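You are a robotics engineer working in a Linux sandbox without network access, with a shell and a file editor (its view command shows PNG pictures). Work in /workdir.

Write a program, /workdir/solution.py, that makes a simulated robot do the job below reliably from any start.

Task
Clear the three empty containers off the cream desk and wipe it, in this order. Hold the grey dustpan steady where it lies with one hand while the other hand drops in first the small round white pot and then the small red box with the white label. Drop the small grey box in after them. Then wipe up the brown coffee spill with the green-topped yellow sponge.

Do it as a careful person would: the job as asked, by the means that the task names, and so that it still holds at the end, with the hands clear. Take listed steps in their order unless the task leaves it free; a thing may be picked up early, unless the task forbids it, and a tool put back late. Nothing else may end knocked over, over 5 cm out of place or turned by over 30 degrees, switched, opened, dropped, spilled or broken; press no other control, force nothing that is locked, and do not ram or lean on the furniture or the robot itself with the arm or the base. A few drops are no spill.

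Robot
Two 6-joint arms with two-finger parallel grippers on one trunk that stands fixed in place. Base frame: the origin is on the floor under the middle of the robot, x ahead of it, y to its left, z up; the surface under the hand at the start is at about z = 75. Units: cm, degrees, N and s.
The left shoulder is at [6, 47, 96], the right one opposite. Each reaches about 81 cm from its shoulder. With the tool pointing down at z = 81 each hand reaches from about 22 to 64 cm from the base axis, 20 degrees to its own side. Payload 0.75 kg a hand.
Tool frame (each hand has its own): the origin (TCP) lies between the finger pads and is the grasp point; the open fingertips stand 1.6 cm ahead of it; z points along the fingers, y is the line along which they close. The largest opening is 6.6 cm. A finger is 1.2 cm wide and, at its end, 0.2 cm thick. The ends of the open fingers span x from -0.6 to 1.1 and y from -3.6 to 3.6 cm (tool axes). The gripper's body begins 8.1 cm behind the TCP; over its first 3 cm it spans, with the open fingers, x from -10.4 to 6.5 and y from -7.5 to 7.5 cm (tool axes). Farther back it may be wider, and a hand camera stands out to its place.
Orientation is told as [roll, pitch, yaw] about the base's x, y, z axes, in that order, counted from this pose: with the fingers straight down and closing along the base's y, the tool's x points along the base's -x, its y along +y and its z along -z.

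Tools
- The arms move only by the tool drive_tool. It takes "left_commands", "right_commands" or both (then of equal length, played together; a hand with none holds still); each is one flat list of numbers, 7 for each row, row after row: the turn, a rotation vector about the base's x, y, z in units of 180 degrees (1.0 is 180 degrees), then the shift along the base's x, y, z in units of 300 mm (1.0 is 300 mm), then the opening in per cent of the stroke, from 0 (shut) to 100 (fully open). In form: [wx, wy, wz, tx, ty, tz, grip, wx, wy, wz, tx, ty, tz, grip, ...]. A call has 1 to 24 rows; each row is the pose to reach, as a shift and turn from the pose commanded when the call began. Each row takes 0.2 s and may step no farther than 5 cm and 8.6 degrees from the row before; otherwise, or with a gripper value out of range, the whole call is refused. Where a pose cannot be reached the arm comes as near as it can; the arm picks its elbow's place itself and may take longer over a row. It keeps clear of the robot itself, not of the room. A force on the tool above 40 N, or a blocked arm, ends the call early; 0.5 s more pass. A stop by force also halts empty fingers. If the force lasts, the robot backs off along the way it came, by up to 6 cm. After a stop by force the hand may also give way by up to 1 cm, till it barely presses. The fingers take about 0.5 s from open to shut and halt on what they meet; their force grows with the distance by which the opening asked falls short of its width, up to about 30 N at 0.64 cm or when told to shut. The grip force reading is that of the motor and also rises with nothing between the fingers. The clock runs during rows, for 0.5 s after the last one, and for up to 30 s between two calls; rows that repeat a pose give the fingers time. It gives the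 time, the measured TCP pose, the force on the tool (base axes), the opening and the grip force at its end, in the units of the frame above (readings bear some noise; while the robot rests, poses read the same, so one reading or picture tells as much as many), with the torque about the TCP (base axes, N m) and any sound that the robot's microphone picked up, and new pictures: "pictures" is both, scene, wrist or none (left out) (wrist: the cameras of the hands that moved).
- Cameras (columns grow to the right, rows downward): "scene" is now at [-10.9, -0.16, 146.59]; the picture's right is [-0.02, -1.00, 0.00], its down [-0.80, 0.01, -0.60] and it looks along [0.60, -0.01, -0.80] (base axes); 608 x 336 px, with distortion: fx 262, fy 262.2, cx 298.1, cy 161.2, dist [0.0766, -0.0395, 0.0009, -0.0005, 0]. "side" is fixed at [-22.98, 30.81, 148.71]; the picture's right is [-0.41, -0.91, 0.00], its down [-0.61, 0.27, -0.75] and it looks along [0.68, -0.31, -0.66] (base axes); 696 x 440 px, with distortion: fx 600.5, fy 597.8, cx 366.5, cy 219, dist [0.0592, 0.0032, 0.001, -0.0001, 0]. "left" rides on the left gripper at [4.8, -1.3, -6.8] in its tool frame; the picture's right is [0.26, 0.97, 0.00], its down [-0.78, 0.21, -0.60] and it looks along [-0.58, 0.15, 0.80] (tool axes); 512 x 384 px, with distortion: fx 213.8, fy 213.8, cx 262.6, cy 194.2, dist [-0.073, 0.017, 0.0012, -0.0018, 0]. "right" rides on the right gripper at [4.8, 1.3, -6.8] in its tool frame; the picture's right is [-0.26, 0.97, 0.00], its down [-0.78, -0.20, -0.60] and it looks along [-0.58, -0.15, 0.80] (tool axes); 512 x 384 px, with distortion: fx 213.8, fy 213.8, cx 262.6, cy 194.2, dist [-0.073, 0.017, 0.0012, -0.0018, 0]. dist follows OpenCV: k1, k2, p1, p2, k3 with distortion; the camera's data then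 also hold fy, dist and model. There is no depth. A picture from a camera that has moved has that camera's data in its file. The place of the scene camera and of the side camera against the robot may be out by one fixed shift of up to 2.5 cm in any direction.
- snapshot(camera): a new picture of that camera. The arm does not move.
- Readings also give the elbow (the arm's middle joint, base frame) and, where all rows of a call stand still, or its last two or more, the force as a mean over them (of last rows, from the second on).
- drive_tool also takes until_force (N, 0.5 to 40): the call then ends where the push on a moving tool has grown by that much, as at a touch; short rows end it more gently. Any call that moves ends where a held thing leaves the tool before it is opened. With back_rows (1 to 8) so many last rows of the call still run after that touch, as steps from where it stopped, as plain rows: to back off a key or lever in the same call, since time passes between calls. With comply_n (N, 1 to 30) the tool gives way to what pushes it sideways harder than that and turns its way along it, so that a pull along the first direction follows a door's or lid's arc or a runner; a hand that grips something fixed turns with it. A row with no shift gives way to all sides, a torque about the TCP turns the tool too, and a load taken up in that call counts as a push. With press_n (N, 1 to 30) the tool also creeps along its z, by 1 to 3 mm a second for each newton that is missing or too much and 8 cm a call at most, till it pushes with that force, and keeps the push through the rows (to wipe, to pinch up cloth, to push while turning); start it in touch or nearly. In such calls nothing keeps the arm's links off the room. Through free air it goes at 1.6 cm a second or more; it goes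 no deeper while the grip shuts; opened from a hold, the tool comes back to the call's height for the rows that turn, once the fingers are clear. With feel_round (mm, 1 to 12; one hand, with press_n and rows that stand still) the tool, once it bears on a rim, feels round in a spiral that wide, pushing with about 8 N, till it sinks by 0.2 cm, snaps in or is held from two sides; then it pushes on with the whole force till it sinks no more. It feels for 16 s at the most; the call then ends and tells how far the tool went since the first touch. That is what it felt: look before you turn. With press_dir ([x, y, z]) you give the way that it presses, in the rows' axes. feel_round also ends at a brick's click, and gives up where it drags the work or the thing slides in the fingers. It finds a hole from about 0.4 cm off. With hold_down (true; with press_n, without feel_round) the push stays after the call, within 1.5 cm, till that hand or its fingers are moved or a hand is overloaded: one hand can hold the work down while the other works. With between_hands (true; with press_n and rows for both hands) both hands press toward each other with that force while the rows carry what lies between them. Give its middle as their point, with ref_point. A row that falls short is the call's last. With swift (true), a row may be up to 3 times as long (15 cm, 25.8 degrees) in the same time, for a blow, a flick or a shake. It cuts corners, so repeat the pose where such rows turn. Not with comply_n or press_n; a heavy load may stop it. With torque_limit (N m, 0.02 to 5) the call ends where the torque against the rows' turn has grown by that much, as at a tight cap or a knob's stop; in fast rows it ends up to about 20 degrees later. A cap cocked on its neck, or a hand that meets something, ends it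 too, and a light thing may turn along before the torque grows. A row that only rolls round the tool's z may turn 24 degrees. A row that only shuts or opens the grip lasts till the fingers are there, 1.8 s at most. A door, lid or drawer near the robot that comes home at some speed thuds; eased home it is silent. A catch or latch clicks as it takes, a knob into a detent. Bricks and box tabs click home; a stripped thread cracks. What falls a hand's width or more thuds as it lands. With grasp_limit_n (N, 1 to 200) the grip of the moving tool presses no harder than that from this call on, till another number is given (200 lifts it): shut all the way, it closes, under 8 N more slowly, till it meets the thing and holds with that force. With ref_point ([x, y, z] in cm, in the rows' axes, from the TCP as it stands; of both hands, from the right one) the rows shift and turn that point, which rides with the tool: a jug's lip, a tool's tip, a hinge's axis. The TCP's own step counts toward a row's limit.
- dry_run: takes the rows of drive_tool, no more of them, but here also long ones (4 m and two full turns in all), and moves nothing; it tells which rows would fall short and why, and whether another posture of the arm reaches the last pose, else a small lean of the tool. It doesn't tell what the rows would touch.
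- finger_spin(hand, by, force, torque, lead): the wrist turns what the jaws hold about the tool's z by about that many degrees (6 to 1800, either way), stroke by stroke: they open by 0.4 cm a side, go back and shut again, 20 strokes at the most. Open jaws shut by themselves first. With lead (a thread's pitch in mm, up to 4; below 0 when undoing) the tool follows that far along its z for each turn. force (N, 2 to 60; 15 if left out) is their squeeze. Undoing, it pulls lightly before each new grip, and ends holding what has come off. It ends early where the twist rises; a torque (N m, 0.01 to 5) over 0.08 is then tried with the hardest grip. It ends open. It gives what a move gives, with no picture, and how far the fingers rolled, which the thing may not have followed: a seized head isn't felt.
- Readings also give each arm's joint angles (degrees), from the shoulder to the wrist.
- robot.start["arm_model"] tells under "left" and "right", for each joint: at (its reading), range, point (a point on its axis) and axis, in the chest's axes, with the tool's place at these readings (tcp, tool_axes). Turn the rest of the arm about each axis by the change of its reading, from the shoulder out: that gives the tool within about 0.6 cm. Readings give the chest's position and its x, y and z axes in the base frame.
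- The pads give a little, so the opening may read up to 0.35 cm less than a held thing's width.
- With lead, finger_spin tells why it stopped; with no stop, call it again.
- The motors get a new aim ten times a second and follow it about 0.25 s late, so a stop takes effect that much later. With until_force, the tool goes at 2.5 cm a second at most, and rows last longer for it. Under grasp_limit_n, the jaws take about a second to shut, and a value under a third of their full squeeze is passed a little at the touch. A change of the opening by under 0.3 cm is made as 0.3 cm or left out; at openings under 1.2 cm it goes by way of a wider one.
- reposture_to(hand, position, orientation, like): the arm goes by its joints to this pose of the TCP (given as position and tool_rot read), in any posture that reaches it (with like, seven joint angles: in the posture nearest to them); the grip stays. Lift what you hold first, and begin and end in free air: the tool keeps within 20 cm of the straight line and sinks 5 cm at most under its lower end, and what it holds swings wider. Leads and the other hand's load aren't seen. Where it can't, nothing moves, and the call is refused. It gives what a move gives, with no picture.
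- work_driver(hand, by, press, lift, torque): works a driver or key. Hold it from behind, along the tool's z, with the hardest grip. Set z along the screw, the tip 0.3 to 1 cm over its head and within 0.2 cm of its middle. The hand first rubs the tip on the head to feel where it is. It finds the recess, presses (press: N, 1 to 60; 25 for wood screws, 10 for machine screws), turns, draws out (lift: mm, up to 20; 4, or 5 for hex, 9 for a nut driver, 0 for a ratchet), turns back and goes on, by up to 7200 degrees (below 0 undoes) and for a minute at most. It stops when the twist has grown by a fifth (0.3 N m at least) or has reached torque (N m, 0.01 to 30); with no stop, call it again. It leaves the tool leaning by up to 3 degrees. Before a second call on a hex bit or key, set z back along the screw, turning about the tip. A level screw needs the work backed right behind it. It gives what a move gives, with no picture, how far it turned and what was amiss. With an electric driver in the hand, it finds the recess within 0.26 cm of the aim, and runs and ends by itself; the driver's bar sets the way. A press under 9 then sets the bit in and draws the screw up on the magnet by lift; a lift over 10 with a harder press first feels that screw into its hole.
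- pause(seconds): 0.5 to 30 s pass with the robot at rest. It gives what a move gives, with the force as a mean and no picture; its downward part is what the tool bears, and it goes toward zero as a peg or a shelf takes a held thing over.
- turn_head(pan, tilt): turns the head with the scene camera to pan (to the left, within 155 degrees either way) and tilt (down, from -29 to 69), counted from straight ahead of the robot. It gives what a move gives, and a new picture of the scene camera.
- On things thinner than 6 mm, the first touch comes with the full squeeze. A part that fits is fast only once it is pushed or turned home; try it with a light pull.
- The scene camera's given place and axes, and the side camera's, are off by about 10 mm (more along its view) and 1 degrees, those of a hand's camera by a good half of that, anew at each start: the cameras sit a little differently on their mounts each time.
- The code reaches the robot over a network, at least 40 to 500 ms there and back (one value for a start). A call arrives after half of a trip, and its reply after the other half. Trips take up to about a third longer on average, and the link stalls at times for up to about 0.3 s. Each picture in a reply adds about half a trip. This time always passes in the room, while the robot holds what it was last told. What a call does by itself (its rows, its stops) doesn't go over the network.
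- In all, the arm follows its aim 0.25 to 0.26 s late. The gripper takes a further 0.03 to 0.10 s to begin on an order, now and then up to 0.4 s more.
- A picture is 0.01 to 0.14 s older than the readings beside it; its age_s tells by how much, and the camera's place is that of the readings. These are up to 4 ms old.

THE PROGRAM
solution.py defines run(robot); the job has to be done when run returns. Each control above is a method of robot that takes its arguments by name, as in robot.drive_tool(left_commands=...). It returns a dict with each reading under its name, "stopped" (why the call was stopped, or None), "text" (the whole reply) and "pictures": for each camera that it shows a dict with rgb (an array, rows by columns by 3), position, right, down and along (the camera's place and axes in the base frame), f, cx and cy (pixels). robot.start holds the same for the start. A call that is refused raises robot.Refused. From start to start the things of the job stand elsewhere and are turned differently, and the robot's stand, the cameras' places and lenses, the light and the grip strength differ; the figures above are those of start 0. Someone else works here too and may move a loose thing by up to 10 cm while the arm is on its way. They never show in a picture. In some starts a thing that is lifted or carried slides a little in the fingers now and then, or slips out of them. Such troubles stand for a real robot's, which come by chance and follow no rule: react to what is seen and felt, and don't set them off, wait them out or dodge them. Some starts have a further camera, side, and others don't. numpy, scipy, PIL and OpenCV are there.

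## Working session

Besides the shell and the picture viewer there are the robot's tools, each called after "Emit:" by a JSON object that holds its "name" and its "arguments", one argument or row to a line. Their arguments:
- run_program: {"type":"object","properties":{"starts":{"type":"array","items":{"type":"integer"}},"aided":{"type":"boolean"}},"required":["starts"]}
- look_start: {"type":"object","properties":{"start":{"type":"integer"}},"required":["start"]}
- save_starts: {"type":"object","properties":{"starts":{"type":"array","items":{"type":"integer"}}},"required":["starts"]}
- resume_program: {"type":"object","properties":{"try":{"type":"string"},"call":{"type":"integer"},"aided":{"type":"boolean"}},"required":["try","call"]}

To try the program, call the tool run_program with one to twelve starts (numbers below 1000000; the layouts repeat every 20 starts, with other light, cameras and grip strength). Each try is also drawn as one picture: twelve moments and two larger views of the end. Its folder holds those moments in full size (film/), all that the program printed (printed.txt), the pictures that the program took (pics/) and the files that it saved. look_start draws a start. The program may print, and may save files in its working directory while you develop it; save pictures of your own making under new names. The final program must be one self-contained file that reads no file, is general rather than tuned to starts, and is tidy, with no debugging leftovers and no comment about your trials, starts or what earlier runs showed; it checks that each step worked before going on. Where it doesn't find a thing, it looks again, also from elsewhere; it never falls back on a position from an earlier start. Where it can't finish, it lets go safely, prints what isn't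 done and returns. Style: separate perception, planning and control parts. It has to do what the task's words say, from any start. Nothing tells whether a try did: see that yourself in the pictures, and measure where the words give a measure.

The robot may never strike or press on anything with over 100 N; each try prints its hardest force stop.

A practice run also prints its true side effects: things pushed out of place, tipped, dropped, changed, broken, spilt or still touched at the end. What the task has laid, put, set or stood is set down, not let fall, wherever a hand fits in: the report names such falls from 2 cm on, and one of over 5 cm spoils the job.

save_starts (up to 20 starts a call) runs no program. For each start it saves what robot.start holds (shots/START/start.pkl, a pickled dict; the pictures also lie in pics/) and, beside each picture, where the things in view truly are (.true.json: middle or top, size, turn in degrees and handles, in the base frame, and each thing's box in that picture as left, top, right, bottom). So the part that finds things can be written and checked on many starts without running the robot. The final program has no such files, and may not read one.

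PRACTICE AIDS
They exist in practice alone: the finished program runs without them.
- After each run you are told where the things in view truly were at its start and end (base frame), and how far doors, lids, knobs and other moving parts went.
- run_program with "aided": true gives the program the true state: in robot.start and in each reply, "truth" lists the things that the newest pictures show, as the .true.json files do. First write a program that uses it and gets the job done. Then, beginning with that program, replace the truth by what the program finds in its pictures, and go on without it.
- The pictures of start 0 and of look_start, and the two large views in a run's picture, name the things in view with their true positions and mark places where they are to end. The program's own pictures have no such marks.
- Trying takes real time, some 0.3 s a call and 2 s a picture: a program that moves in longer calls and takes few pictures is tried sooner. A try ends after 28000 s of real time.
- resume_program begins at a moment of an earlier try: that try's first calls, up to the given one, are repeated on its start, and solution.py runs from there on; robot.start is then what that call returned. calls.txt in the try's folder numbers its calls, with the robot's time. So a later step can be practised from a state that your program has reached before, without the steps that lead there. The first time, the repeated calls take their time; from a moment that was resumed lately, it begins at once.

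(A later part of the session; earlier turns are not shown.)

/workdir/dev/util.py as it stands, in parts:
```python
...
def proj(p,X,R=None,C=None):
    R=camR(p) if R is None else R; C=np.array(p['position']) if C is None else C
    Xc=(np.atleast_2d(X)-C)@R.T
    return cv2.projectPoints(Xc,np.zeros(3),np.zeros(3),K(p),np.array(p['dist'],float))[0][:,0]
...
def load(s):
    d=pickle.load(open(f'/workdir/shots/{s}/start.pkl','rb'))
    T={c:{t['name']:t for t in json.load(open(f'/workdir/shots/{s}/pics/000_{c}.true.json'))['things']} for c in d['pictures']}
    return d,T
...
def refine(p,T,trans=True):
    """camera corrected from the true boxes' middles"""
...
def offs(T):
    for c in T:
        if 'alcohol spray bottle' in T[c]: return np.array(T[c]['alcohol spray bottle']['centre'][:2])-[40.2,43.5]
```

```bash
cd /workdir; mkdir -p src; cat > src/0_head.py <<'E'
"""Clear three containers into a dustpan that the other hand holds, then wipe up a spill.

Parts: geometry, perception, planning, control, and the job itself.
Units are cm and degrees, in the robot's base frame unless a name says otherwise.
"""
import itertools
from dataclasses import dataclass, field, replace

import cv2
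import numpy as np
from scipy.ndimage import map_coordinates
from scipy.optimize import least_squares
from scipy.spatial.transform import Rotation

# ======================================================================================
# Geometry
# ======================================================================================

DESK_Z = 75.0
UP = np.array([0.0, 0.0, 1.0])
FINGERS_DOWN = np.diag([-1.0, 1.0, -1.0])
FULL_OPENING = 6.6
TIP_AHEAD = 1.6                         # fingertips ahead of the TCP


def turn(axis, degrees):
    """Rotation matrix (or a stack of them) about the x, y or z axis."""
    return Rotation.from_euler(axis, degrees, degrees=True).as_matrix()


def turn_by(vector):
    """Rotation matrix of a rotation vector in radians."""
    return cv2.Rodrigues(np.asarray(vector, float))[0]


def turn_between(start, end):
    """Rotation vector in radians that takes one orientation to another."""
    return Rotation.from_matrix(end @ start.T).as_rotvec()


def wrap(degrees, period=360.0):
    return (degrees + period / 2) % period - period / 2


def unit(vector):
    return vector / np.linalg.norm(vector)


def heading(vector):
    return np.degrees(np.arctan2(vector[1], vector[0]))


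def tool_axes(yaw, tilt=0.0, lean=0.0):
    """Fingers down, tipped towards the heading `yaw` by `tilt` and to its left by `lean`."""
    return turn("ZYX", [yaw, -tilt, lean]) @ FINGERS_DOWN


@dataclass(frozen=True)
class Pose:
    """A frame: its origin and its axes as the columns of a matrix."""
    p: np.ndarray
    R: np.ndarray

    @staticmethod
    def flat(x, y, yaw, z=DESK_Z):
        return Pose(np.array([x, y, z], float), turn_by([0.0, 0.0, np.radians(yaw)]))

    @staticmethod
    def small(vector):
        """A correction: a shift (3 numbers) and a rotation vector (3 numbers)."""
        return Pose(np.asarray(vector[:3], float), turn_by(vector[3:]))

    def __matmul__(self, other):
        return Pose(self.p + self.R @ other.p, self.R @ other.R)

    def inverse(self):
        return Pose(-self.R.T @ self.p, self.R.T)

    def outward(self, points):
        """Points of this frame in the base frame."""
        return np.asarray(points) @ self.R.T + self.p

    def inward(self, points):
        """Points of the base frame in this frame."""
        return (np.asarray(points) - self.p) @ self.R

    def shifted(self, shift):
        return Pose(self.p + shift, self.R)

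    @property
    def yaw(self):
        return heading(self.R[:, 0])


E
cat > src/1_percept.py <<'E'
# ======================================================================================
# Perception
# ======================================================================================

def ramp(value, low, high):
    """0 at `low`, 1 at `high`, and level beyond them."""
    return np.clip((value - low) / (high - low), 0.0, 1.0)


def sample(image, pixels):
    return map_coordinates(image, [pixels[..., 1], pixels[..., 0]], order=1, mode="nearest")


class View:
    """A picture, its camera, and its colours measured against the cream desk top."""

    def __init__(self, picture):
        axes = np.array([picture["right"], picture["down"], picture["along"]], float).T
        self.told = Pose(np.array(picture["position"], float), Rotation.from_matrix(axes).as_matrix())
        self.camera = self.told
        self.focal = np.array([picture["f"], picture.get("fy", picture["f"])])
        self.centre = np.array([picture["cx"], picture["cy"]])
        self.lens = np.array(picture.get("dist", np.zeros(5)), float)
        rgb = cv2.GaussianBlur(picture["rgb"].astype(np.float32), (0, 0), 0.7)
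        self.size = np.array(rgb.shape[1::-1])
        desk = self._desk_colour(rgb)
        self.relative = rgb / desk
        logs = np.log((rgb + 6) / (desk + 6))
        self.light = logs[..., :2].mean(axis=2)
        self.redness = logs[..., 0] - logs[..., 1]
        self.blueness = logs[..., 2] - logs[..., 1]
        self.hidden = np.zeros(self.light.shape, np.float32)

    @staticmethod
    def _desk_colour(rgb):
        pixels = rgb[::3, ::3].reshape(-1, 3)
        red, green, blue = np.log(pixels + 4).T
        bright = pixels[:, 1] > 0.65 * np.percentile(pixels[:, 1], 97)
        cream = bright & (red - green > -0.02) & (blue - green < -0.3)
        return np.median(pixels[cream if cream.sum() > 50 else bright], axis=0)

    def project(self, points, camera=None):
        local = (camera or self.camera).inward(points)
        depth = np.maximum(local[..., 2], 0.5)
        x, y = local[..., 0] / depth, local[..., 1] / depth
        k1, k2, p1, p2, k3 = self.lens
        r2 = np.minimum(x * x + y * y, 2.2)
        radial = 1 + r2 * (k1 + r2 * (k2 + r2 * k3))
        bent = np.stack([x * radial + 2 * p1 * x * y + p2 * (r2 + 2 * x * x),
                         y * radial + 2 * p2 * x * y + p1 * (r2 + 2 * y * y)], axis=-1)
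        return bent * self.focal + self.centre

    def on_plane(self, pixels, z):
        """Where the rays through these pixels meet the level plane at height z."""
        ideal = (np.asarray(pixels, float).reshape(-1, 1, 2) - self.centre) / self.focal
        flat = cv2.undistortPoints(ideal, np.eye(3), self.lens)[:, 0]
        rays = np.c_[flat, np.ones(len(flat))] @ self.camera.R.T
        return self.camera.p + rays * ((z - self.camera.p[2]) / np.minimum(rays[:, 2:], -0.05))

    def scale_at(self, point):
        """Pixels per cm at a point."""
        return self.focal[0] / max(self.camera.inward(point)[2], 3.0)

    def shows(self, pixels, border=2):
        inside = ((pixels >= border) & (pixels < self.size - 1 - border)).all(axis=-1)
        return inside & (sample(self.hidden, pixels) < 0.3)

    def hide(self, points, margin=1):
        """Leave the convex hull of these points out of all later searches."""
        hull = cv2.convexHull(np.clip(self.project(points), -2000, 2000).round().astype(np.int32))
        cv2.fillConvexPoly(self.hidden, hull, 1.0)
        cv2.polylines(self.hidden, [hull], True, 1.0, max(1, 2 * int(margin)))


class TopView:
    """A view redrawn as seen from above on a level plane; rows run along x, columns along y."""

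    def __init__(self, view, low, high, z, cell):
        self.low, self.cell = np.asarray(low, float), cell
        xs, ys = np.meshgrid(*(np.arange(a, b, cell) for a, b in zip(low, high)), indexing="ij")
        self.points = np.stack([xs, ys, np.full_like(xs, z)], axis=-1)
        self.pixels = view.project(self.points).astype(np.float32)
        self.seen = view.shows(self.pixels) & (view.camera.inward(self.points)[..., 2] > 2)

    def of(self, image):
        return cv2.remap(np.asarray(image, np.float32), self.pixels, None, cv2.INTER_LINEAR) * self.seen

    def blur(self, image, cm):
        return cv2.GaussianBlur(np.asarray(image, np.float32), (0, 0), cm / self.cell)

    def peaks(self, image, count, least):
        tops = (image >= cv2.dilate(image, np.ones((7, 7), np.uint8))) & (image > least)
        order = np.argsort(-image[tops])[:count]
        return self.points[tops][order][:, :2]


# ---- What the things look like ---------------------------------------------------------

def like_desk(light, red, blue):
    return ramp(light, -0.95, -0.7) * ramp(abs(red - 0.02), 0.24, 0.16) * ramp(abs(blue), 0.35, 0.2)


def like_red(light, red, blue):
    return ramp(red, 0.2, 0.55) * ramp(blue, -0.45, -0.2)


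def like_green(light, red, blue):
    return ramp(red, -0.3, -0.5)


def like_grey(light, red, blue):
    return (ramp(blue, 0.03, 0.13) * ramp(light, -0.3, -0.5) * ramp(light, -1.75, -1.4)
            * ramp(abs(red), 0.3, 0.2))


def like_white(light, red, blue):
    return ramp(blue, 0.03, 0.13) * ramp(light, -0.8, -0.55) * ramp(abs(red), 0.28, 0.18)


def like_coffee(light, red, blue):
    return ramp(blue, -0.2, -0.5) * ramp(red, 0.1, 0.3)


def block(length, width, top, bottom=0.0, rounding=0.0):
    """Corners of an upright block, its vertical edges rounded if asked."""
    corners = []
    for quarter, (sx, sy) in enumerate([(1, 1), (-1, 1), (-1, -1), (1, -1)]):
        for angle in np.radians(90 * quarter + (np.linspace(0, 90, 4) if rounding else np.zeros(1))):
            x = sx * (length / 2 - rounding) + rounding * np.cos(angle)
            y = sy * (width / 2 - rounding) + rounding * np.sin(angle)
            corners += [[x, y, bottom], [x, y, top]]
    return np.array(corners)


def rings(*profile):
    """Points on circles round the z axis, each given as (radius, height)."""
    angles = np.linspace(0, 2 * np.pi, 20, endpoint=False)
    return np.vstack([np.c_[r * np.cos(angles), r * np.sin(angles), np.full(20, z)] for r, z in profile])


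def both_sides(*points):
    return np.array([[x, side * y, z] for x, y, z in points for side in (1, -1)], float)


@dataclass(frozen=True, eq=False)
class Shape:
    """One way a thing can rest on a level surface, in a frame with its origin on that surface."""
    size: tuple                         # length, width, height
    parts: tuple                        # convex pieces whose outline is fitted
    likeness: object                    # colour measures -> 0..1
    contrast: tuple                     # weights of red, green, blue that fall across the outline
    period: float = 180.0               # turn after which it looks the same; 0 if round
    colour_fill: float = 0.8            # share of the outline's inside that has that colour


def box_shapes(size, likeness, contrast, fill):
    """A box lying flat, then standing on each of its edges."""
    a, b, c = size
    return tuple(Shape(s, (block(*s),), likeness, contrast, colour_fill=fill)
                 for s in ((a, b, c), (a, c, b), (b, c, a)))


POT_OUTLINE = rings((1.6, 0.1), (1.7, 0.4), (1.7, 3.6), (1.35, 5.0))
POT_ON_SIDE = (POT_OUTLINE - [0, 0, 2.5])[:, ::-1] + [0, 0, 1.7]
WHITE_EDGE, GREY_EDGE = (-0.4, -0.4, 1.0), (-0.5, -0.5, 0.6)

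PAN_BACK, PAN_LIP, PAN_FLOOR_END, PAN_HALF_WIDTH = -4.3, 17.15, 12.9, 12.25
PAN_WALL_HEIGHT, PAN_WALL_KINK, PAN_FLOOR = 4.7, 1.0, 0.3
PAN_BODY = both_sides((PAN_BACK, PAN_HALF_WIDTH, 0), (PAN_BACK, PAN_HALF_WIDTH, PAN_WALL_HEIGHT),
                      (PAN_WALL_KINK, PAN_HALF_WIDTH, PAN_WALL_HEIGHT), (PAN_LIP, PAN_HALF_WIDTH, 0.1))
PAN_HANDLE = both_sides((-4.3, 1.1, 4.0), (-4.3, 0.6, 4.9), (-4.3, 0.6, 3.1), (-16.3, 1.05, 5.45),
                        (-16.3, 0.6, 6.3), (-16.3, 0.6, 4.6), (-17.15, 0.4, 5.5))


def handle_height(x):
    """Height of the middle of the dustpan's handle at this place along it."""
    return 4.0 - 0.12 * (x - PAN_BACK)


POT, RED_BOX, GREY_BOX, SPONGE, PAN = "white pot", "red box", "grey box", "sponge", "dustpan"
CONTAINERS = (POT, RED_BOX, GREY_BOX)
SHAPES = {
    POT: (Shape((3.4, 3.4, 5.0), (POT_OUTLINE,), like_white, WHITE_EDGE, 0.0, 0.6),
          Shape((5.0, 3.4, 3.4), (POT_ON_SIDE,), like_white, WHITE_EDGE, 360.0, 0.6)),
    RED_BOX: box_shapes((7.0, 3.5, 1.8), like_red, (1.0, -1.0, -0.2), 0.5),
    GREY_BOX: box_shapes((5.0, 4.0, 2.0), like_grey, GREY_EDGE, 0.7),
    SPONGE: (Shape((9.0, 6.0, 3.2), (block(9.0, 6.0, 3.2, 2.5, 0.8),), like_green, (-1.0, 0.3, 0.0)),),
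    PAN: (Shape((34.3, 24.5, 6.4), (PAN_BODY, PAN_HANDLE), like_grey, GREY_EDGE, 360.0),),
}


@dataclass
class Sighting:
    """A thing found in one view, with the edge points that place it."""
    name: str
    shape: Shape
    pose: Pose
    view: View
    score: float = 0.0
    coverage: float = 0.0
    edges: tuple = field(default=(), repr=False)    # model points, normals, pixels, weights

    @property
    def middle(self):
        return self.pose.p + UP * self.shape.size[2] / 2

    @property
    def corners(self):
        return self.pose.outward(np.vstack(self.shape.parts))


# ---- Fitting outlines ------------------------------------------------------------------

def outline(view, shape, pose, count=90):
    """Points along a shape's outline in a view: in the shape's frame, as pixels, and their normals."""
    flat = [view.project(pose.outward(part)).astype(np.float32) for part in shape.parts]
    hulls = [cv2.convexHull(f, returnPoints=False)[:, 0] for f in flat]
    step = sum(cv2.arcLength(f[h], True) for f, h in zip(flat, hulls)) / count
    points, normals = [], []
    for index, (part, pixels, hull) in enumerate(zip(shape.parts, flat, hulls)):
        sides = pixels[np.roll(hull, -1)] - pixels[hull]
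        lengths = np.linalg.norm(sides, axis=1) + 1e-6
        ends = np.cumsum(lengths)
        along = np.arange(step / 2, ends[-1], max(step, 1e-3))
        side = np.searchsorted(ends, along).clip(max=len(hull) - 1)
        share = (1 - (ends[side] - along) / lengths[side])[:, None]
        spots = part[hull][side] * (1 - share) + part[np.roll(hull, -1)][side] * share
        keep = np.ones(len(spots), bool)
        for other in range(len(flat)):
            if other != index:
                border = flat[other][hulls[other]]
                keep &= [cv2.pointPolygonTest(border, tuple(p), True) < -1
                         for p in view.project(pose.outward(spots))]
        points.append(spots[keep])
        normals.append((sides[side][:, ::-1] * [1, -1] / lengths[side, None])[keep])
    points = np.vstack(points)
    return points, view.project(pose.outward(points)), np.vstack(normals)


def edge_offsets(image, pixels, normals, reach):
    """For each pixel: how far along its normal the image falls most steeply, and how steeply."""
    offsets = np.linspace(-reach - 1, reach + 1, int(4 * reach) + 5)
    profile = sample(image, pixels[:, None] + offsets[:, None] * normals[:, None])
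    fall = -np.gradient(profile, offsets, axis=1)
    best = (fall * np.exp(-0.5 * (offsets / reach) ** 2))[:, 1:-1].argmax(axis=1) + 1
    rows = np.arange(len(pixels))
    before, peak, after = (fall[rows, best + k] for k in (-1, 0, 1))
    nudge = np.clip(0.5 * (before - after) / np.minimum(before - 2 * peak + after, -1e-6), -1, 1)
    return offsets[best] + nudge * (offsets[1] - offsets[0]), np.maximum(peak, 0.0)


def moved(pose, change):
    """A resting pose after a shift (3 numbers) and a turn about the vertical (radians)."""
    return Pose(pose.p + change[:3], turn_by([0.0, 0.0, change[3]]) @ pose.R)


def fit_outline(view, shape, pose, reaches, height_doubt=0.01):
    """Pull a shape's outline onto the picture's edges, searching less far (cm) in each round."""
    image = view.relative @ np.array(shape.contrast, np.float32)
    level, edges = pose.p[2], ()
    for reach_cm in reaches:
        scale = view.scale_at(pose.p)
        reach = max(reach_cm * scale, 1.5)
        points, pixels, normals = outline(view, shape, pose)
        offsets, steepness = edge_offsets(image, pixels, normals, reach)
        found = pixels + offsets[:, None] * normals
        usable = view.shows(pixels) & view.shows(found + 2 * normals) & view.shows(found - 2 * normals)
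        if usable.sum() < 12:
            return pose, ()
        weights = usable * ramp(steepness / (np.percentile(steepness[usable], 70) + 1e-6), 0.1, 0.6)
        slopes = np.stack([((view.project(moved(pose, 0.01 * e).outward(points)) - pixels) * normals).sum(1)
                           for e in np.eye(4)], axis=1) / 0.01
        prior = np.diag([0.1, 0.1, (4 / height_doubt) ** 2, 1.0 if shape.period else 1e9])
        change = np.zeros(4)
        for _ in range(4):
            trust = weights / (1 + ((offsets - slopes @ change) / max(0.4 * reach, 0.8)) ** 2)
            normal = slopes.T @ (slopes * trust[:, None]) + prior
            change = np.linalg.solve(normal, slopes.T @ (trust * offsets) + prior[2] * (level - pose.p[2]))
        pose = moved(pose, np.clip(change, [-2, -2, -1, -0.3], [2, 2, 1, 0.3]))
        edges = (points, normals, found, trust)
    return pose, edges


def judge(view, shape, pose):
    """How well the colours bear a pose out (0..1), and the share of its outline that is in view."""
    _, pixels, normals = outline(view, shape, pose)
    gap = max(0.25 * view.scale_at(pose.p), 1.2)
    visible = view.shows(pixels + gap * normals) & view.shows(pixels - gap * normals)
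    if visible.sum() < 12:
        return 0.0, 0.0
    pixels, normals = pixels[visible], normals[visible]
    middle = view.project(pose.outward(shape.parts[0].mean(axis=0)))

    def measures(spots):
        return [sample(image, spots) for image in (view.light, view.redness, view.blueness)]

    around = measures(pixels + (gap + 2) * 1.5 * normals)
    desk = like_desk(*around) > 0.5
    tint = np.median(around[2][desk]) if desk.sum() > 8 else 0.0

    def likeness(spots):
        light, red, blue = measures(spots)
        return shape.likeness(light, red, blue - tint)

    inner = np.vstack([middle + share * (pixels - middle) for share in (0.3, 0.55, 0.8)])
    fill = min(1.0, likeness(inner[view.shows(inner)]).mean() / shape.colour_fill)
    rim = np.clip(likeness(pixels - gap * normals) - likeness(pixels + 1.3 * gap * normals), 0, 1).mean()
    return float(np.sqrt(fill * rim)), float(visible.mean())


def sight(view, name, shape, pose, reaches, height_doubt=0.01):
    pose, edges = fit_outline(view, shape, pose, reaches, height_doubt)
    score, coverage = judge(view, shape, pose) if edges else (0.0, 0.0)
    return Sighting(name, shape, pose, view, score, coverage, edges)


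def likeness_from_above(view, top, likeness):
    """A colour's map from above, with the desk's own slow change of tint taken out."""
    light, red, blue = (top.of(image) for image in (view.light, view.redness, view.blueness))
    desk = like_desk(light, red, blue) * top.seen
    tint = top.blur(blue * desk, 4.0) / (top.blur(desk, 4.0) + 0.02)
    return likeness(light, red, blue - tint) * top.seen


def find_small(view, name, shapes, low, high, level=DESK_Z, height_doubt=0.01):
    """The best sighting of a small thing within a rectangle of the desk, or None."""
    best = None
    for shape in shapes:
        top = TopView(view, np.subtract(low, 4), np.add(high, 4), level + 0.7 * shape.size[2], 0.25)
        blobs = top.blur(likeness_from_above(view, top, shape.likeness), 0.35 * min(shape.size[:2]) + 0.3)
        handicap = 1.0 if shape is SHAPES[name][0] else 0.93
        for x, y in top.peaks(blobs, 6, 0.15):
            yaws = np.arange(0, shape.period, 45) if shape.period else [0.0]
            tries = [sight(view, name, shape, Pose.flat(x, y, yaw, level), (1.2, 0.8, 0.5)) for yaw in yaws]
            pose = max(tries, key=lambda s: s.score).pose
            found = sight(view, name, shape, pose, (0.6, 0.4, 0.25, 0.15), height_doubt)
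            found.score *= handicap * ramp(found.coverage, 0.2, 0.6)
            within = (found.pose.p[:2] > low).all() and (found.pose.p[:2] < high).all()
            if within and (best is None or found.score > best.score):
                best = found
    return best if best and best.score > 0.45 else None


def find_pan(view, low, high):
    """The dustpan: a grey floor with a dark lip on one side and a handle on the other."""
    cell, half = 0.6, 40
    top = TopView(view, np.subtract(low, half * cell), np.add(high, half * cell), DESK_Z + 2, cell)
    light, red, blue = (top.of(image) for image in (view.light, view.redness, view.blueness))
    maps = [m * top.seen for m in (like_grey(light, red, blue) * ramp(light, -1.35, -1.1),
                                   ramp(light, -1.0, -1.3), like_desk(light, red, blue))]
    grid = np.stack(np.meshgrid(*[np.arange(-half, half + 1) * cell] * 2, indexing="ij"), axis=-1)
    guesses = []
    for yaw in range(0, 360, 8):
        x, y = np.moveaxis(grid @ turn("z", yaw)[:2, :2], -1, 0)
        wide = abs(y) < PAN_HALF_WIDTH
        floor = wide & (x > PAN_BACK) & (x < PAN_FLOOR_END)
        lip = wide & (x > PAN_FLOOR_END) & (x < PAN_LIP)
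        handle = (abs(y) < 1.5) & (x < PAN_BACK) & (x > -PAN_LIP)
        rim = (abs(y) < PAN_HALF_WIDTH + 4) & (x > PAN_BACK - 4) & (x < PAN_LIP + 4) & ~(floor | lip | handle)
        kernels = (floor / floor.sum() + 0.2 * handle / handle.sum() - 0.5 * rim / rim.sum(),
                   0.5 * lip / lip.sum(), 0.5 * rim / rim.sum() - floor / floor.sum())
        match = sum(cv2.matchTemplate(m.astype(np.float32), k.astype(np.float32), cv2.TM_CCORR)
                    for m, k in zip(maps, kernels))
        row, column = np.unravel_index(match.argmax(), match.shape)
        guesses.append((match.max(), *top.points[row + half, column + half, :2], yaw))
    match, x, y, yaw = max(guesses)
    if match < 0.9:
        return None
    found = sight(view, PAN, SHAPES[PAN][0], Pose.flat(x, y, yaw), (2.5, 2.0, 1.2, 0.8, 0.5, 0.3))
    found.match = match
    return found


E
cat > dev/t_scene.py <<'E'
import sys,time; sys.path.insert(0,'/workdir/dev')
from util import *
exec(open('/workdir/src/0_head.py').read()+open('/workdir/src/1_percept.py').read())
NM={POT:'tablet pot',RED_BOX:'spare parts box',GREY_BOX:'washer box',SPONGE:'sponge',PAN:'dustpan'}
def truthpose(t):
    if 'size' in t: return Pose.flat(*t['centre'][:2],t['yaw']+(90 if t['name']=='washer box' else 0))
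    c=np.array(t['corners'])[:,:2]; e=max([c[1]-c[0],c[2]-c[1]],key=np.linalg.norm)
    return Pose.flat(*t['centre'][:2],heading(e))
def alltruth(T):
    o={}
    for c in T:
        for n,t in T[c].items():
            if t['centre'][2]<100 or n!='spare parts box': o[n]=t
    return o
def draw(im,s,f=1,col=(255,0,255)):
    for u in outline(s.view,s.shape,s.pose)[1]:
        if abs(u).max()<3000: cv2.circle(im,(int((u[0]+.5)*f),int((u[1]+.5)*f)),1 if f>1 else 0,col,-1)
if __name__=='__main__':
  ids=sorted(int(x) for x in os.listdir('shots')); cam=sys.argv[1]
  for s in ids:
    d,T=load(s); A=alltruth(T); o=offs(T)
    if cam not in d['pictures']: continue
    p=refine(d['pictures'][cam],T[cam])[0] if cam in('scene','side') else d['pictures'][cam]
    v=View(p); line=f'{s:3d}'; t0=time.time()
    for n in (PAN,RED_BOX,SPONGE,GREY_BOX,POT):
        f=find_pan(v,(25,-35),(55,5)) if n==PAN else find_small(v,n,SHAPES[n][:1],o+[25,-5],o+[68,35])
        if f is None: line+=f' | {n[:5]} none'+' '*22; continue
        for part in f.shape.parts: v.hide(f.pose.outward(part))
        if NM[n] not in A: line+=' | ?'; continue
        t=truthpose(A[NM[n]]); e=f.pose.p-t.p
        line+=f' | {n[:5]} {e[0]:5.1f} {e[1]:5.1f} {wrap(f.pose.yaw-t.yaw,f.shape.period or 1e-9):4.0f} s{f.score:.2f} c{getattr(f,"match",f.coverage):.1f}'
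    print(line,round(time.time()-t0,1))
E
python3 dev/t_scene.py scene
```

```text
  0 | dustp  -0.1  -0.4    0 s0.71 c1.5 | red b   0.0  -0.0   -1 s0.83 c1.0 | spong  -0.1   0.0   -2 s0.65 c1.0 | grey    0.1   0.0    2 s0.69 c1.0 | white   1.2   0.3   -0 s0.92 c0.6 0.4
  1 | dustp   0.3  -0.5    1 s0.66 c1.1 | red b none                       | spong none                       | grey    0.4   0.0   66 s0.52 c1.0 | white   3.2   0.6    0 s0.60 c0.5 0.4
  3 | dustp none                       | red b none                       | spong none                       | grey    0.5  -0.1   -1 s0.78 c1.0 | white   0.1  -0.0    0 s0.81 c1.0 0.4
  4 | dustp none                       | ? | spong  -0.0  -0.2   -0 s0.58 c1.0 | grey  none                       | white  -0.1  -0.1    0 s0.80 c1.0 0.4
  5 | dustp  -0.2  -0.4   -1 s0.75 c1.0 | red b   0.1  -0.0   -3 s0.67 c1.0 | spong  -1.0  -0.1   40 s0.51 c1.0 | grey  none                       | white  -0.2  -0.1    0 s0.82 c1.0 0.4
  6 | dustp   0.0  -0.0    0 s0.67 c1.2 | red b   0.2  -0.1   -0 s0.72 c1.0 | spong   0.2   0.9   27 s0.46 c1.0 | grey    0.0   0.0   -2 s0.78 c1.0 | white  -0.1  -0.0    0 s0.74 c1.0 0.4
  7 | dustp  -0.6  -0.1    0 s0.71 c1.2 | red b none                       | spong  -0.0   0.1   -1 s0.58 c1.0 | grey  none                       | white  -0.2  -0.2    0 s0.78 c1.0 0.4
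  8 | dustp   0.1  -0.6   -0 s0.79 c1.2 | ? | spong   0.1  -0.1    0 s0.73 c1.0 | grey  none                       | white  -0.1  -0.1    0 s0.81 c1.0 0.4
  9 | dustp   0.3  -0.2    0 s0.69 c1.0 | ? | spong none                       | grey  none                       | white  -0.1  -0.1    0 s0.80 c1.0 0.4
 10 | dustp  -0.2  -0.2    1 s0.75 c1.4 | red b  -0.0  -0.2    0 s0.72 c1.0 | spong   0.1  -0.1    0 s0.50 c1.0 | grey    0.0  -0.2   -1 s0.79 c1.0 | white   0.5  -0.1    0 s0.76 c1.0 0.4
 11 | dustp   0.2  -0.1    0 s0.81 c1.3 | red b  -2.2  -2.8   -4 s0.48 c1.0 | spong  -0.2   0.0    0 s0.52 c1.0 | grey   -0.0   0.1    1 s0.80 c1.0 | white  -0.0   0.0   -0 s0.83 c1.0 0.4
 12 | dustp  -0.0   0.0    0 s0.94 c1.1 | red b none                       | spong none                       | grey   -0.7   3.6  -68 s0.46 c1.0 | white  -0.2   0.1   -0 s0.77 c1.0 0.4
 13 | dustp  -0.3   0.0    0 s0.69 c1.2 | ? | spong  -0.0   0.0   -0 s0.75 c1.0 | grey  none                       | white  -0.0  -0.0   -0 s0.79 c1.0 0.4
 14 | dustp  -0.2  -0.2    1 s0.69 c1.3 | red b none                       | spong  -0.2   0.1   43 s0.45 c1.0 | grey   -0.1  -0.0    1 s0.55 c1.0 | white  -0.2  -0.1   -0 s0.78 c1.0 0.4
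 15 | dustp  -0.1   0.0   -0 s0.88 c0.9 | red b  -0.1   0.1    1 s0.87 c1.0 | spong none                       | grey   -0.0  -0.2   -4 s0.55 c1.0 | white  -0.3  -0.1    0 s0.77 c1.0 0.4
 16 | dustp  -0.2   0.0    0 s0.73 c1.2 | red b   0.2   0.1    0 s0.69 c1.0 | spong   0.1   0.1    1 s0.45 c1.0 | grey    0.5  -0.1   81 s0.52 c1.0 | white  -0.1   0.0    0 s0.81 c1.0 0.4
 17 | dustp   0.3  -0.1    0 s0.74 c1.3 | red b  -1.1   1.7    5 s0.47 c1.0 | spong  -0.0  -0.1    0 s0.71 c1.0 | grey  none                       | white  -0.2   0.0   -0 s0.77 c1.0 0.4
 18 | dustp  -0.2   0.0    0 s0.70 c1.0 | red b   0.2   0.1    0 s0.63 c1.0 | spong none                       | grey    0.1   0.1    0 s0.61 c1.0 | white   0.6  -0.1   -0 s0.78 c0.8 0.4
 19 | dustp  -0.1  -0.0   -0 s0.71 c1.3 | red b   0.0  -0.1   -0 s0.76 c1.0 | spong  -0.0  -0.0    0 s0.60 c1.0 | grey    0.2   0.1   85 s0.64 c1.0 | white  -0.0   0.0   -0 s0.75 c1.0 0.4
```

```bash
cd /workdir; python3 - <<'E'
s=open('src/1_percept.py').read()
a=s.index('def find_small('); b=s.index('def find_pan(')
s=s[:a]+'''def footprint_guesses(view, shape, low, high, level, count=5):
    """Poses where the shape's colour, seen from above, best fills its footprint and no more."""
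    length, width, height = shape.size
    top = TopView(view, np.subtract(low, 7), np.add(high, 7), level + 0.75 * height, 0.3)
    colour = likeness_from_above(view, top, shape.likeness).astype(np.float32)
    grid = np.stack(np.meshgrid(*[np.arange(-22, 23) * top.cell] * 2, indexing="ij"), axis=-1)
    yaws = np.arange(0, 180, 15) if shape.period else np.zeros(1)
    matches = []
    for yaw in yaws:
        x, y = np.moveaxis(grid @ turn("z", yaw)[:2, :2], -1, 0)
        beyond = np.maximum(abs(x) - length / 2, abs(y) - width / 2) if shape.period else np.hypot(x, y) - width / 2
        inside, around = beyond < 0, (beyond > 0.3) & (beyond < 1.5)
        kernel = inside / inside.sum() / shape.colour_fill - 0.9 * around / around.sum()
        matches.append(cv2.filter2D(colour, -1, kernel.astype(np.float32)))
    best = np.max(matches, axis=0)
    for row, column in top.peaks(best, count, 0.15):
        yaw = yaws[np.argmax([m[row, column] for m in matches])]
        for extra in (0, 90, 180, 270)[:max(1, int(shape.period) // 90)]:
            yield Pose.flat(*top.points[row, column, :2], yaw + extra, level)


def find_small(view, name, shapes, low, high, level=DESK_Z, height_doubt=0.01):
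    """The best sighting of a small thing within a rectangle of the desk, or None."""
    best = None
    for shape in shapes:
        handicap = 1.0 if shape is SHAPES[name][0] else 0.93
        for guess in footprint_guesses(view, shape, low, high, level):
            pose, _ = fit_outline(view, shape, guess, (1.0, 0.8, 0.6))
            found = sight(view, name, shape, pose, (0.5, 0.4, 0.25, 0.15), height_doubt)
            found.score *= handicap * ramp(found.coverage, 0.2, 0.6)
            within = (found.pose.p[:2] > low).all() and (found.pose.p[:2] < high).all()
            if within and (best is None or found.score > best.score):
                best = found
    return best if best and best.score > 0.45 else None


'''+s[b:]
s=s.replace('''        order = np.argsort(-image[tops])[:count]
        return self.points[tops][order][:, :2]
''','''        return np.argwhere(tops)[np.argsort(-image[tops])[:count]]
''')
open('src/1_percept.py','w').write(s)
E
python3 dev/t_scene.py scene
```

```text
  0 | dustp  -0.1  -0.4    0 s0.71 c1.5 | red b   0.0  -0.0   -1 s0.83 c1.0 | spong  -0.1   0.0   -2 s0.65 c1.0 | grey  none                       | white  -0.1  -0.1   -0 s0.82 c1.0 0.5
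  1 | dustp   0.3  -0.5    1 s0.66 c1.1 | red b   0.2  -0.1   -0 s0.58 c1.0 | spong   0.1  -0.3  -15 s0.46 c1.0 | grey  none                       | white   3.3   0.7    0 s0.71 c1.0 0.5
  3 | dustp none                       | red b   0.1   0.2    0 s0.55 c1.0 | spong none                       | grey  none                       | white   0.1  -0.0   -0 s0.81 c1.0 0.4
  4 | dustp none                       | ? | spong  -0.0  -0.2   -0 s0.58 c1.0 | grey  -21.1  -5.6   60 s0.58 c1.0 | white  -0.1  -0.1   -0 s0.80 c1.0 0.4
  5 | dustp  -0.2  -0.4   -1 s0.75 c1.0 | red b   0.1  -0.0   -3 s0.67 c1.0 | spong none                       | grey  none                       | white  -0.2  -0.1   -0 s0.82 c1.0 0.4
  6 | dustp   0.0  -0.0    0 s0.67 c1.2 | red b   0.2  -0.1   -0 s0.72 c1.0 | spong none                       | grey  none                       | white  -0.1  -0.0   -0 s0.74 c1.0 0.4
  7 | dustp  -0.6  -0.1    0 s0.71 c1.2 | ? | spong  -0.0   0.1   -1 s0.58 c1.0 | grey  none                       | white  -0.2  -0.2    0 s0.78 c1.0 0.5
  8 | dustp   0.1  -0.6   -0 s0.79 c1.2 | ? | spong   0.1  -0.1    0 s0.73 c1.0 | grey    0.3  -0.1    1 s0.77 c1.0 | white  -0.1  -0.1    0 s0.81 c1.0 0.4
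  9 | dustp   0.3  -0.2    0 s0.69 c1.0 | ? | spong   0.0   0.0  -10 s0.47 c1.0 | grey  none                       | white  -0.1  -0.1    0 s0.80 c1.0 0.4
 10 | dustp  -0.2  -0.2    1 s0.75 c1.4 | red b  -0.0  -0.2    1 s0.72 c1.0 | spong   0.1  -0.1    0 s0.50 c1.0 | grey    0.0  -0.2   -1 s0.79 c1.0 | white   0.5  -0.1   -0 s0.76 c1.0 0.4
 11 | dustp   0.2  -0.1    0 s0.81 c1.3 | red b   0.1  -0.0   -1 s0.84 c1.0 | spong  -0.2   0.0    0 s0.52 c1.0 | grey  none                       | white  -0.0   0.0    0 s0.82 c1.0 0.4
 12 | dustp  -0.0   0.0    0 s0.94 c1.1 | red b   0.1   0.1   -1 s0.71 c1.0 | spong none                       | grey  none                       | white  -0.2   0.1   -0 s0.77 c1.0 0.4
 13 | dustp  -0.3   0.0    0 s0.69 c1.2 | ? | spong  -0.0   0.0   -0 s0.75 c1.0 | grey    0.2  -0.1    0 s0.83 c1.0 | white   1.1   0.1    0 s0.91 c0.7 0.4
 14 | dustp  -0.2  -0.2    1 s0.69 c1.3 | red b   0.1  -0.1   -0 s0.48 c1.0 | spong none                       | grey  none                       | white  -0.2  -0.1   -0 s0.78 c1.0 0.5
 15 | dustp  -0.1   0.0   -0 s0.88 c0.9 | red b  -0.1   0.1    1 s0.87 c1.0 | spong none                       | grey   -0.0  -0.2   -4 s0.55 c1.0 | white  -0.3  -0.1    0 s0.77 c1.0 0.5
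 16 | dustp  -0.2   0.0    0 s0.73 c1.2 | red b   0.2   0.1    0 s0.69 c1.0 | spong   0.1   0.1    1 s0.45 c1.0 | grey  none                       | white  -0.1   0.0   -0 s0.81 c1.0 0.4
 17 | dustp   0.3  -0.1    0 s0.74 c1.3 | red b   0.1   0.0    1 s0.66 c1.0 | spong  -0.0  -0.1    0 s0.71 c1.0 | grey  none                       | white  -0.1   0.0   -0 s0.78 c1.0 0.6
 18 | dustp  -0.2   0.0    0 s0.70 c1.0 | red b   0.2   0.1    0 s0.63 c1.0 | spong none                       | grey  none                       | white   0.3  -0.2    0 s0.75 c1.0 0.5
 19 | dustp  -0.1  -0.0   -0 s0.71 c1.3 | red b   0.0  -0.1   -0 s0.76 c1.0 | spong  -0.0  -0.0    0 s0.60 c1.0 | grey  none                       | white  -0.0   0.0   -0 s0.75 c1.0 0.5
```

```bash
cd /workdir; cat > dev/t_dbg.py <<'E'
import sys; sys.path.insert(0,'/workdir/dev')
from t_scene import *
rows=[]
for s in map(int,sys.argv[1:]):
    d,T=load(s); A=alltruth(T); p=refine(d['pictures']['scene'],T['scene'])[0]; v=View(p)
    c=v.project(np.array([*(offs(T)+[50,18]),75])).astype(int); f=5
    cr=lambda im:cv2.resize(im[c[1]-35:c[1]+35,c[0]-40:c[0]+40],None,fx=f,fy=f,interpolation=cv2.INTER_NEAREST)
    im=cv2.resize(p['rgb'][:,:,::-1],None,fx=f,fy=f,interpolation=cv2.INTER_NEAREST)
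    for n in(RED_BOX,SPONGE,GREY_BOX):
        if NM[n] in A:
            x=sight(v,n,SHAPES[n][0],truthpose(A[NM[n]]),(.5,.4,.25,.15)); draw(im,x,f); print(s,n,round(x.score,2),end='; ')
    print()
    im=im[(c[1]-35)*f:(c[1]+35)*f,(c[0]-40)*f:(c[0]+40)*f]
    g=lambda m:cr(cv2.cvtColor(np.uint8(np.clip(m,0,1)*255),cv2.COLOR_GRAY2BGR))
    rows.append(np.hstack([im,g(like_green(v.light,v.redness,v.blueness)),g(like_grey(v.light,v.redness,v.blueness)),g(v.blueness*1.5+.5)]))
cv2.imwrite('view/a.png',np.vstack(rows))
E
python3 dev/t_dbg.py 3 14 6
```

```text
3 red box 0.55; 3 sponge 0.35; 3 grey box 0.79; 
14 red box 0.48; 14 sponge 0.31; 14 grey box 0.55; 
6 red box 0.72; 6 sponge 0.37; 6 grey box 0.78; 
```

View /workdir/view/a.png

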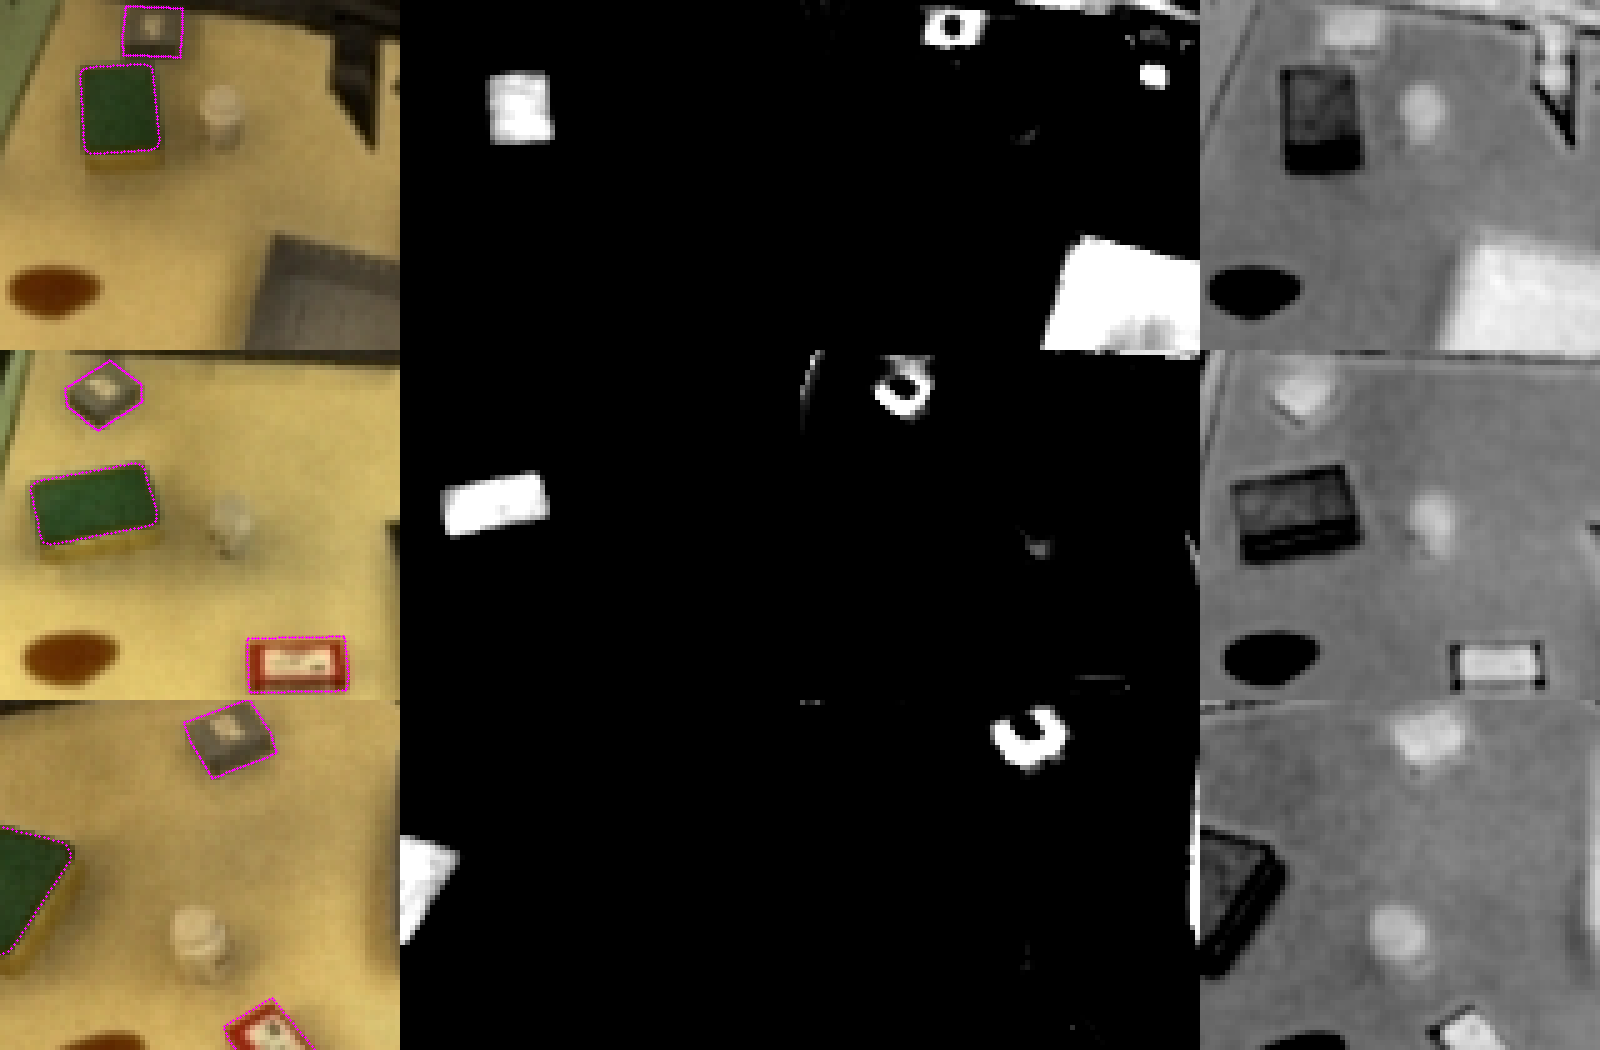

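```bash
cd /workdir; python3 - <<'E'
s=open('src/1_percept.py').read()
s=s.replace("gap = max(0.25 * view.scale_at(pose.p), 1.2)","gap = max(0.25 * view.scale_at(pose.p), 2.0)")
s=s.replace("likeness(pixels + 1.3 * gap * normals)","likeness(pixels + gap * normals)")
s=s.replace("ramp(light, -1.75, -1.4)","ramp(light, -1.6, -1.3)")
s=s.replace("return ramp(red, -0.3, -0.5)","return ramp(red, -0.15, -0.35) * ramp(light, -0.6, -0.9)")
s=s.replace("""    best = np.max(matches, axis=0)
""","""    spots = top.points[..., :2]
    best = np.max(matches, axis=0) * ((spots > np.subtract(low, 1)) & (spots < np.add(high, 1))).all(axis=-1)
""")
s=s.replace("if match < 0.9:","if match < 0.7:")
open('src/1_percept.py','w').write(s)
E
python3 dev/t_scene.py scene; python3 dev/t_scene.py side
```

```text
  0 | dustp  -0.1  -0.4    0 s0.77 c1.5 | red b   0.0  -0.0   -1 s0.87 c1.0 | spong  -0.1   0.0   -2 s1.00 c1.0 | grey    0.1   0.0    2 s0.79 c1.0 | white   1.2   0.3    0 s0.98 c0.6 0.4
  1 | dustp   0.3  -0.5    1 s0.74 c1.1 | red b   0.2  -0.1   -0 s0.61 c1.0 | spong  -0.0  -0.0   -1 s1.00 c1.0 | grey    0.1   0.0   -2 s0.62 c1.0 | white   1.4   0.4    0 s0.69 c0.5 0.4
  3 | dustp  -0.0   0.1   -0 s0.82 c0.8 | red b   0.1   0.2    0 s0.58 c1.0 | spong  -0.1  -0.0   -1 s0.99 c1.0 | grey    0.2  -0.1   -0 s0.81 c0.8 | white   0.1  -0.0   -0 s0.94 c1.0 0.5
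  4 | dustp  -0.4  -0.1    0 s0.69 c0.9 | ? | spong  -0.0  -0.2   -0 s0.99 c1.0 | grey   -0.0  -0.1   -1 s0.82 c1.0 | white  -0.1  -0.1   -0 s0.87 c1.0 0.4
  5 | dustp  -0.2  -0.4   -1 s0.80 c1.0 | red b   0.1  -0.0   -3 s0.69 c1.0 | spong  -0.2  -0.1   -0 s1.00 c1.0 | grey    0.0  -0.2  -73 s0.54 c1.0 | white  -0.2  -0.1   -0 s0.87 c1.0 0.4
  6 | dustp   0.0  -0.0    0 s0.75 c1.2 | red b   0.2  -0.1   -0 s0.75 c1.0 | spong  -0.1   0.0   -0 s1.00 c1.0 | grey    0.0   0.0   -2 s0.84 c1.0 | white  -0.1  -0.0   -0 s0.82 c1.0 0.4
  7 | dustp  -0.6  -0.1    0 s0.80 c1.2 | ? | spong  -0.0   0.1   -1 s1.00 c1.0 | grey    0.0  -0.1   -1 s0.74 c1.0 | white   1.2   0.0    0 s0.96 c0.6 0.5
  8 | dustp   0.1  -0.6   -0 s0.80 c1.2 | ? | spong   0.1  -0.1    0 s1.00 c1.0 | grey    0.3  -0.1    1 s0.84 c1.0 | white  -0.1  -0.1    0 s0.85 c1.0 0.4
  9 | dustp   0.3  -0.2    0 s0.83 c1.0 | ? | spong  -0.0   0.0   -0 s1.00 c1.0 | grey    0.0   0.0   -2 s0.62 c1.0 | white  -0.1  -0.1    0 s0.88 c1.0 0.4
 10 | dustp  -0.2  -0.2    1 s0.85 c1.4 | red b  -0.0  -0.2    1 s0.73 c1.0 | spong   0.1  -0.1    0 s1.00 c1.0 | grey    0.0  -0.2   -1 s0.95 c1.0 | white   0.5  -0.1   -0 s0.87 c1.0 0.4
 11 | dustp   0.2  -0.1    0 s0.91 c1.3 | red b   0.1  -0.0   -1 s0.85 c1.0 | spong  -0.2   0.0    0 s1.00 c1.0 | grey   -0.0   0.1    3 s0.83 c1.0 | white  -0.0   0.0    0 s0.91 c1.0 0.5
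 12 | dustp  -0.0   0.0    0 s0.94 c1.1 | red b   0.1   0.1   -1 s0.75 c1.0 | spong  -0.2   0.0    1 s0.95 c1.0 | grey    0.5  -0.3   90 s0.75 c1.0 | white  -0.2   0.1   -0 s0.85 c1.0 0.5
 13 | dustp  -0.3   0.0    0 s0.76 c1.2 | ? | spong  -0.0   0.0   -0 s1.00 c1.0 | grey    0.2  -0.1    0 s0.85 c1.0 | white   1.1   0.1    0 s0.95 c0.7 0.4
 14 | dustp  -0.2  -0.2    1 s0.78 c1.3 | red b   0.1  -0.1   -0 s0.53 c1.0 | spong  -0.1   0.0    0 s0.99 c1.0 | grey   -0.1  -0.0   -2 s0.68 c1.0 | white  -0.2  -0.1   -0 s0.84 c1.0 0.5
 15 | dustp  -0.1   0.0   -0 s0.92 c0.9 | red b  -0.1   0.1    1 s0.90 c1.0 | spong  -0.2  -0.1   -1 s1.00 c1.0 | grey   -0.1  -0.2   -5 s0.68 c0.9 | white  -0.3  -0.1    0 s0.81 c1.0 0.5
 16 | dustp  -0.2   0.0    0 s0.80 c1.2 | red b   0.2   0.1    0 s0.75 c1.0 | spong   0.1   0.1    1 s1.00 c1.0 | grey    0.5  -0.1   84 s0.69 c1.0 | white  -0.1   0.0   -0 s0.84 c1.0 0.4
 17 | dustp   0.3  -0.1    0 s0.82 c1.3 | red b   0.1   0.0    1 s0.70 c1.0 | spong  -0.0  -0.1    0 s1.00 c1.0 | grey   -0.0   0.1    9 s0.64 c1.0 | white  -0.1   0.0   -0 s0.85 c1.0 0.4
 18 | dustp  -0.2   0.0    0 s0.75 c1.0 | red b   0.2   0.1    0 s0.63 c1.0 | spong   0.0  -0.0    0 s0.99 c1.0 | grey    0.1   0.1    0 s0.77 c1.0 | white   0.6  -0.1    0 s0.87 c0.7 0.5
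 19 | dustp  -0.1  -0.0   -0 s0.82 c1.3 | red b   0.0  -0.1   -0 s0.78 c1.0 | spong  -0.0  -0.0    0 s1.00 c1.0 | grey    0.1   0.0   -0 s0.71 c1.0 | white  -0.0   0.0   -0 s0.81 c1.0 0.4
  0 | dustp   0.0  -0.1    0 s0.69 c1.3 | red b   0.0   0.0   -0 s0.81 c1.0 | spong  -0.1   0.0    4 s1.00 c1.0 | grey    0.2  -0.1   -1 s0.87 c1.0 | white   0.1   0.0   -0 s0.76 c0.9 0.4
  1 | dustp  -0.2  -0.2   -0 s0.62 c0.7 | red b  -0.0   0.1    1 s0.77 c1.0 | spong  -0.1   0.0   -0 s1.00 c1.0 | grey   -0.1   0.0   -0 s0.88 c1.0 | white  -0.2  -0.1   -0 s0.76 c1.0 0.6
  3 | dustp  -0.3  -0.2    0 s0.45 c0.8 | red b  -0.1  -0.2    0 s0.62 c1.0 | spong   0.1   0.2    1 s0.91 c1.0 | grey   -0.1   0.0    1 s0.76 c1.0 | white none                       0.4
  4 | dustp  -0.2  -0.4    0 s0.45 c1.4 | ? | spong   0.1   0.1    0 s0.96 c1.0 | grey   -0.1   0.0    0 s0.76 c1.0 | white none                       0.4
  5 | dustp  -0.1  -0.0   -0 s0.52 c1.2 | red b  -0.1  -0.1    1 s0.61 c1.0 | spong  -0.3  -0.0    0 s0.83 c0.8 | grey   -0.0   0.0    0 s0.66 c0.9 | white none                       0.7
  6 | dustp none                       | red b   0.1   0.0   -1 s0.71 c1.0 | spong  -0.0  -0.2   -1 s0.99 c1.0 | grey   -0.1  -0.0    0 s0.91 c1.0 | white  -0.0  -0.1   -0 s0.72 c1.0 0.5
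  7 | dustp  -0.2  -0.0    0 s0.56 c1.7 | ? | spong  -0.2  -0.2   -0 s0.93 c1.0 | grey    0.3  -0.6  -88 s0.85 c1.0 | white -21.7  16.7   -0 s0.52 c1.0 0.4
  8 | dustp   0.1   0.1   -0 s0.85 c0.9 | ? | spong  -0.0  -0.2    0 s0.72 c1.0 | grey    0.0   0.0    1 s0.88 c1.0 | white   0.4   0.3    0 s0.76 c0.9 0.4
  9 | dustp   0.1   0.1   -0 s0.59 c1.0 | ? | spong   0.1   0.1   -1 s0.92 c1.0 | grey   -0.2   0.0   77 s0.68 c0.8 | white   0.0  -0.0    0 s0.59 c1.0 0.5
 10 | dustp none                       | red b   0.1  -0.0   -0 s0.73 c1.0 | spong  -0.1  -0.0    0 s1.00 c1.0 | grey    0.0  -0.1    1 s0.73 c1.0 | white  -0.0  -0.0   -0 s0.79 c1.0 0.6
 11 | dustp   0.3  -0.2   -0 s0.58 c1.3 | red b   0.0  -0.1    0 s0.79 c1.0 | spong  -0.1   0.1    0 s1.00 c1.0 | grey   -0.1  -0.1    1 s0.72 c1.0 | white none                       0.5
 12 | dustp  -0.4  -0.2    1 s0.56 c1.1 | red b  -0.1  -0.2   -1 s0.73 c1.0 | spong  -0.2   0.1    1 s0.90 c1.0 | grey   -0.1   0.0    1 s0.81 c1.0 | white none                       0.4
 13 | dustp  -0.1  -0.2    1 s0.65 c1.2 | ? | spong  -0.1   0.1    0 s0.99 c1.0 | grey    0.0  -0.1   -1 s0.69 c1.0 | white  -0.1  -0.1    0 s0.80 c0.9 0.4
 14 | dustp none                       | red b   0.0   0.0    1 s0.79 c1.0 | spong  -0.0  -0.1    1 s1.00 c1.0 | grey   -0.0   0.0    0 s0.83 c1.0 | white  -0.0  -0.1    0 s0.75 c1.0 0.4
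 15 | dustp none                       | red b   0.0   0.0   -1 s0.67 c1.0 | spong   0.0  -0.2   -3 s0.71 c1.0 | grey  -19.7 -18.7  -75 s0.70 c1.0 | white   0.1  -0.2   -0 s0.72 c1.0 0.6
 16 | dustp  -0.1   0.1    1 s0.55 c1.4 | red b   0.2  -0.2   -0 s0.71 c1.0 | spong  -0.1  -0.2    0 s1.00 c1.0 | grey   -0.2  -0.2    0 s0.73 c1.0 | white -10.2  15.0    0 s0.51 c1.0 0.4
 17 | dustp  -1.5  -0.6    0 s0.67 c1.3 | red b  -0.1  -0.1    1 s0.55 c1.0 | spong  -0.2  -0.2    0 s0.89 c1.0 | grey    0.0  -0.0    1 s0.81 c1.0 | white none                       0.4
 18 | dustp none                       | red b  -0.1  -0.0   -1 s0.72 c1.0 | spong  -0.1   0.0   -3 s0.98 c1.0 | grey   -0.0   0.0    0 s0.84 c1.0 | white  -0.1  -0.1    0 s0.80 c1.0 0.5
 19 | dustp   0.0   0.0   -0 s0.79 c0.9 | red b  -0.1  -0.0    0 s0.65 c1.0 | spong  -0.2  -0.1    2 s1.00 c1.0 | grey   -0.0   0.0   -1 s0.81 c1.0 | white  -0.4  -0.2   -0 s0.78 c1.0 0.4
```

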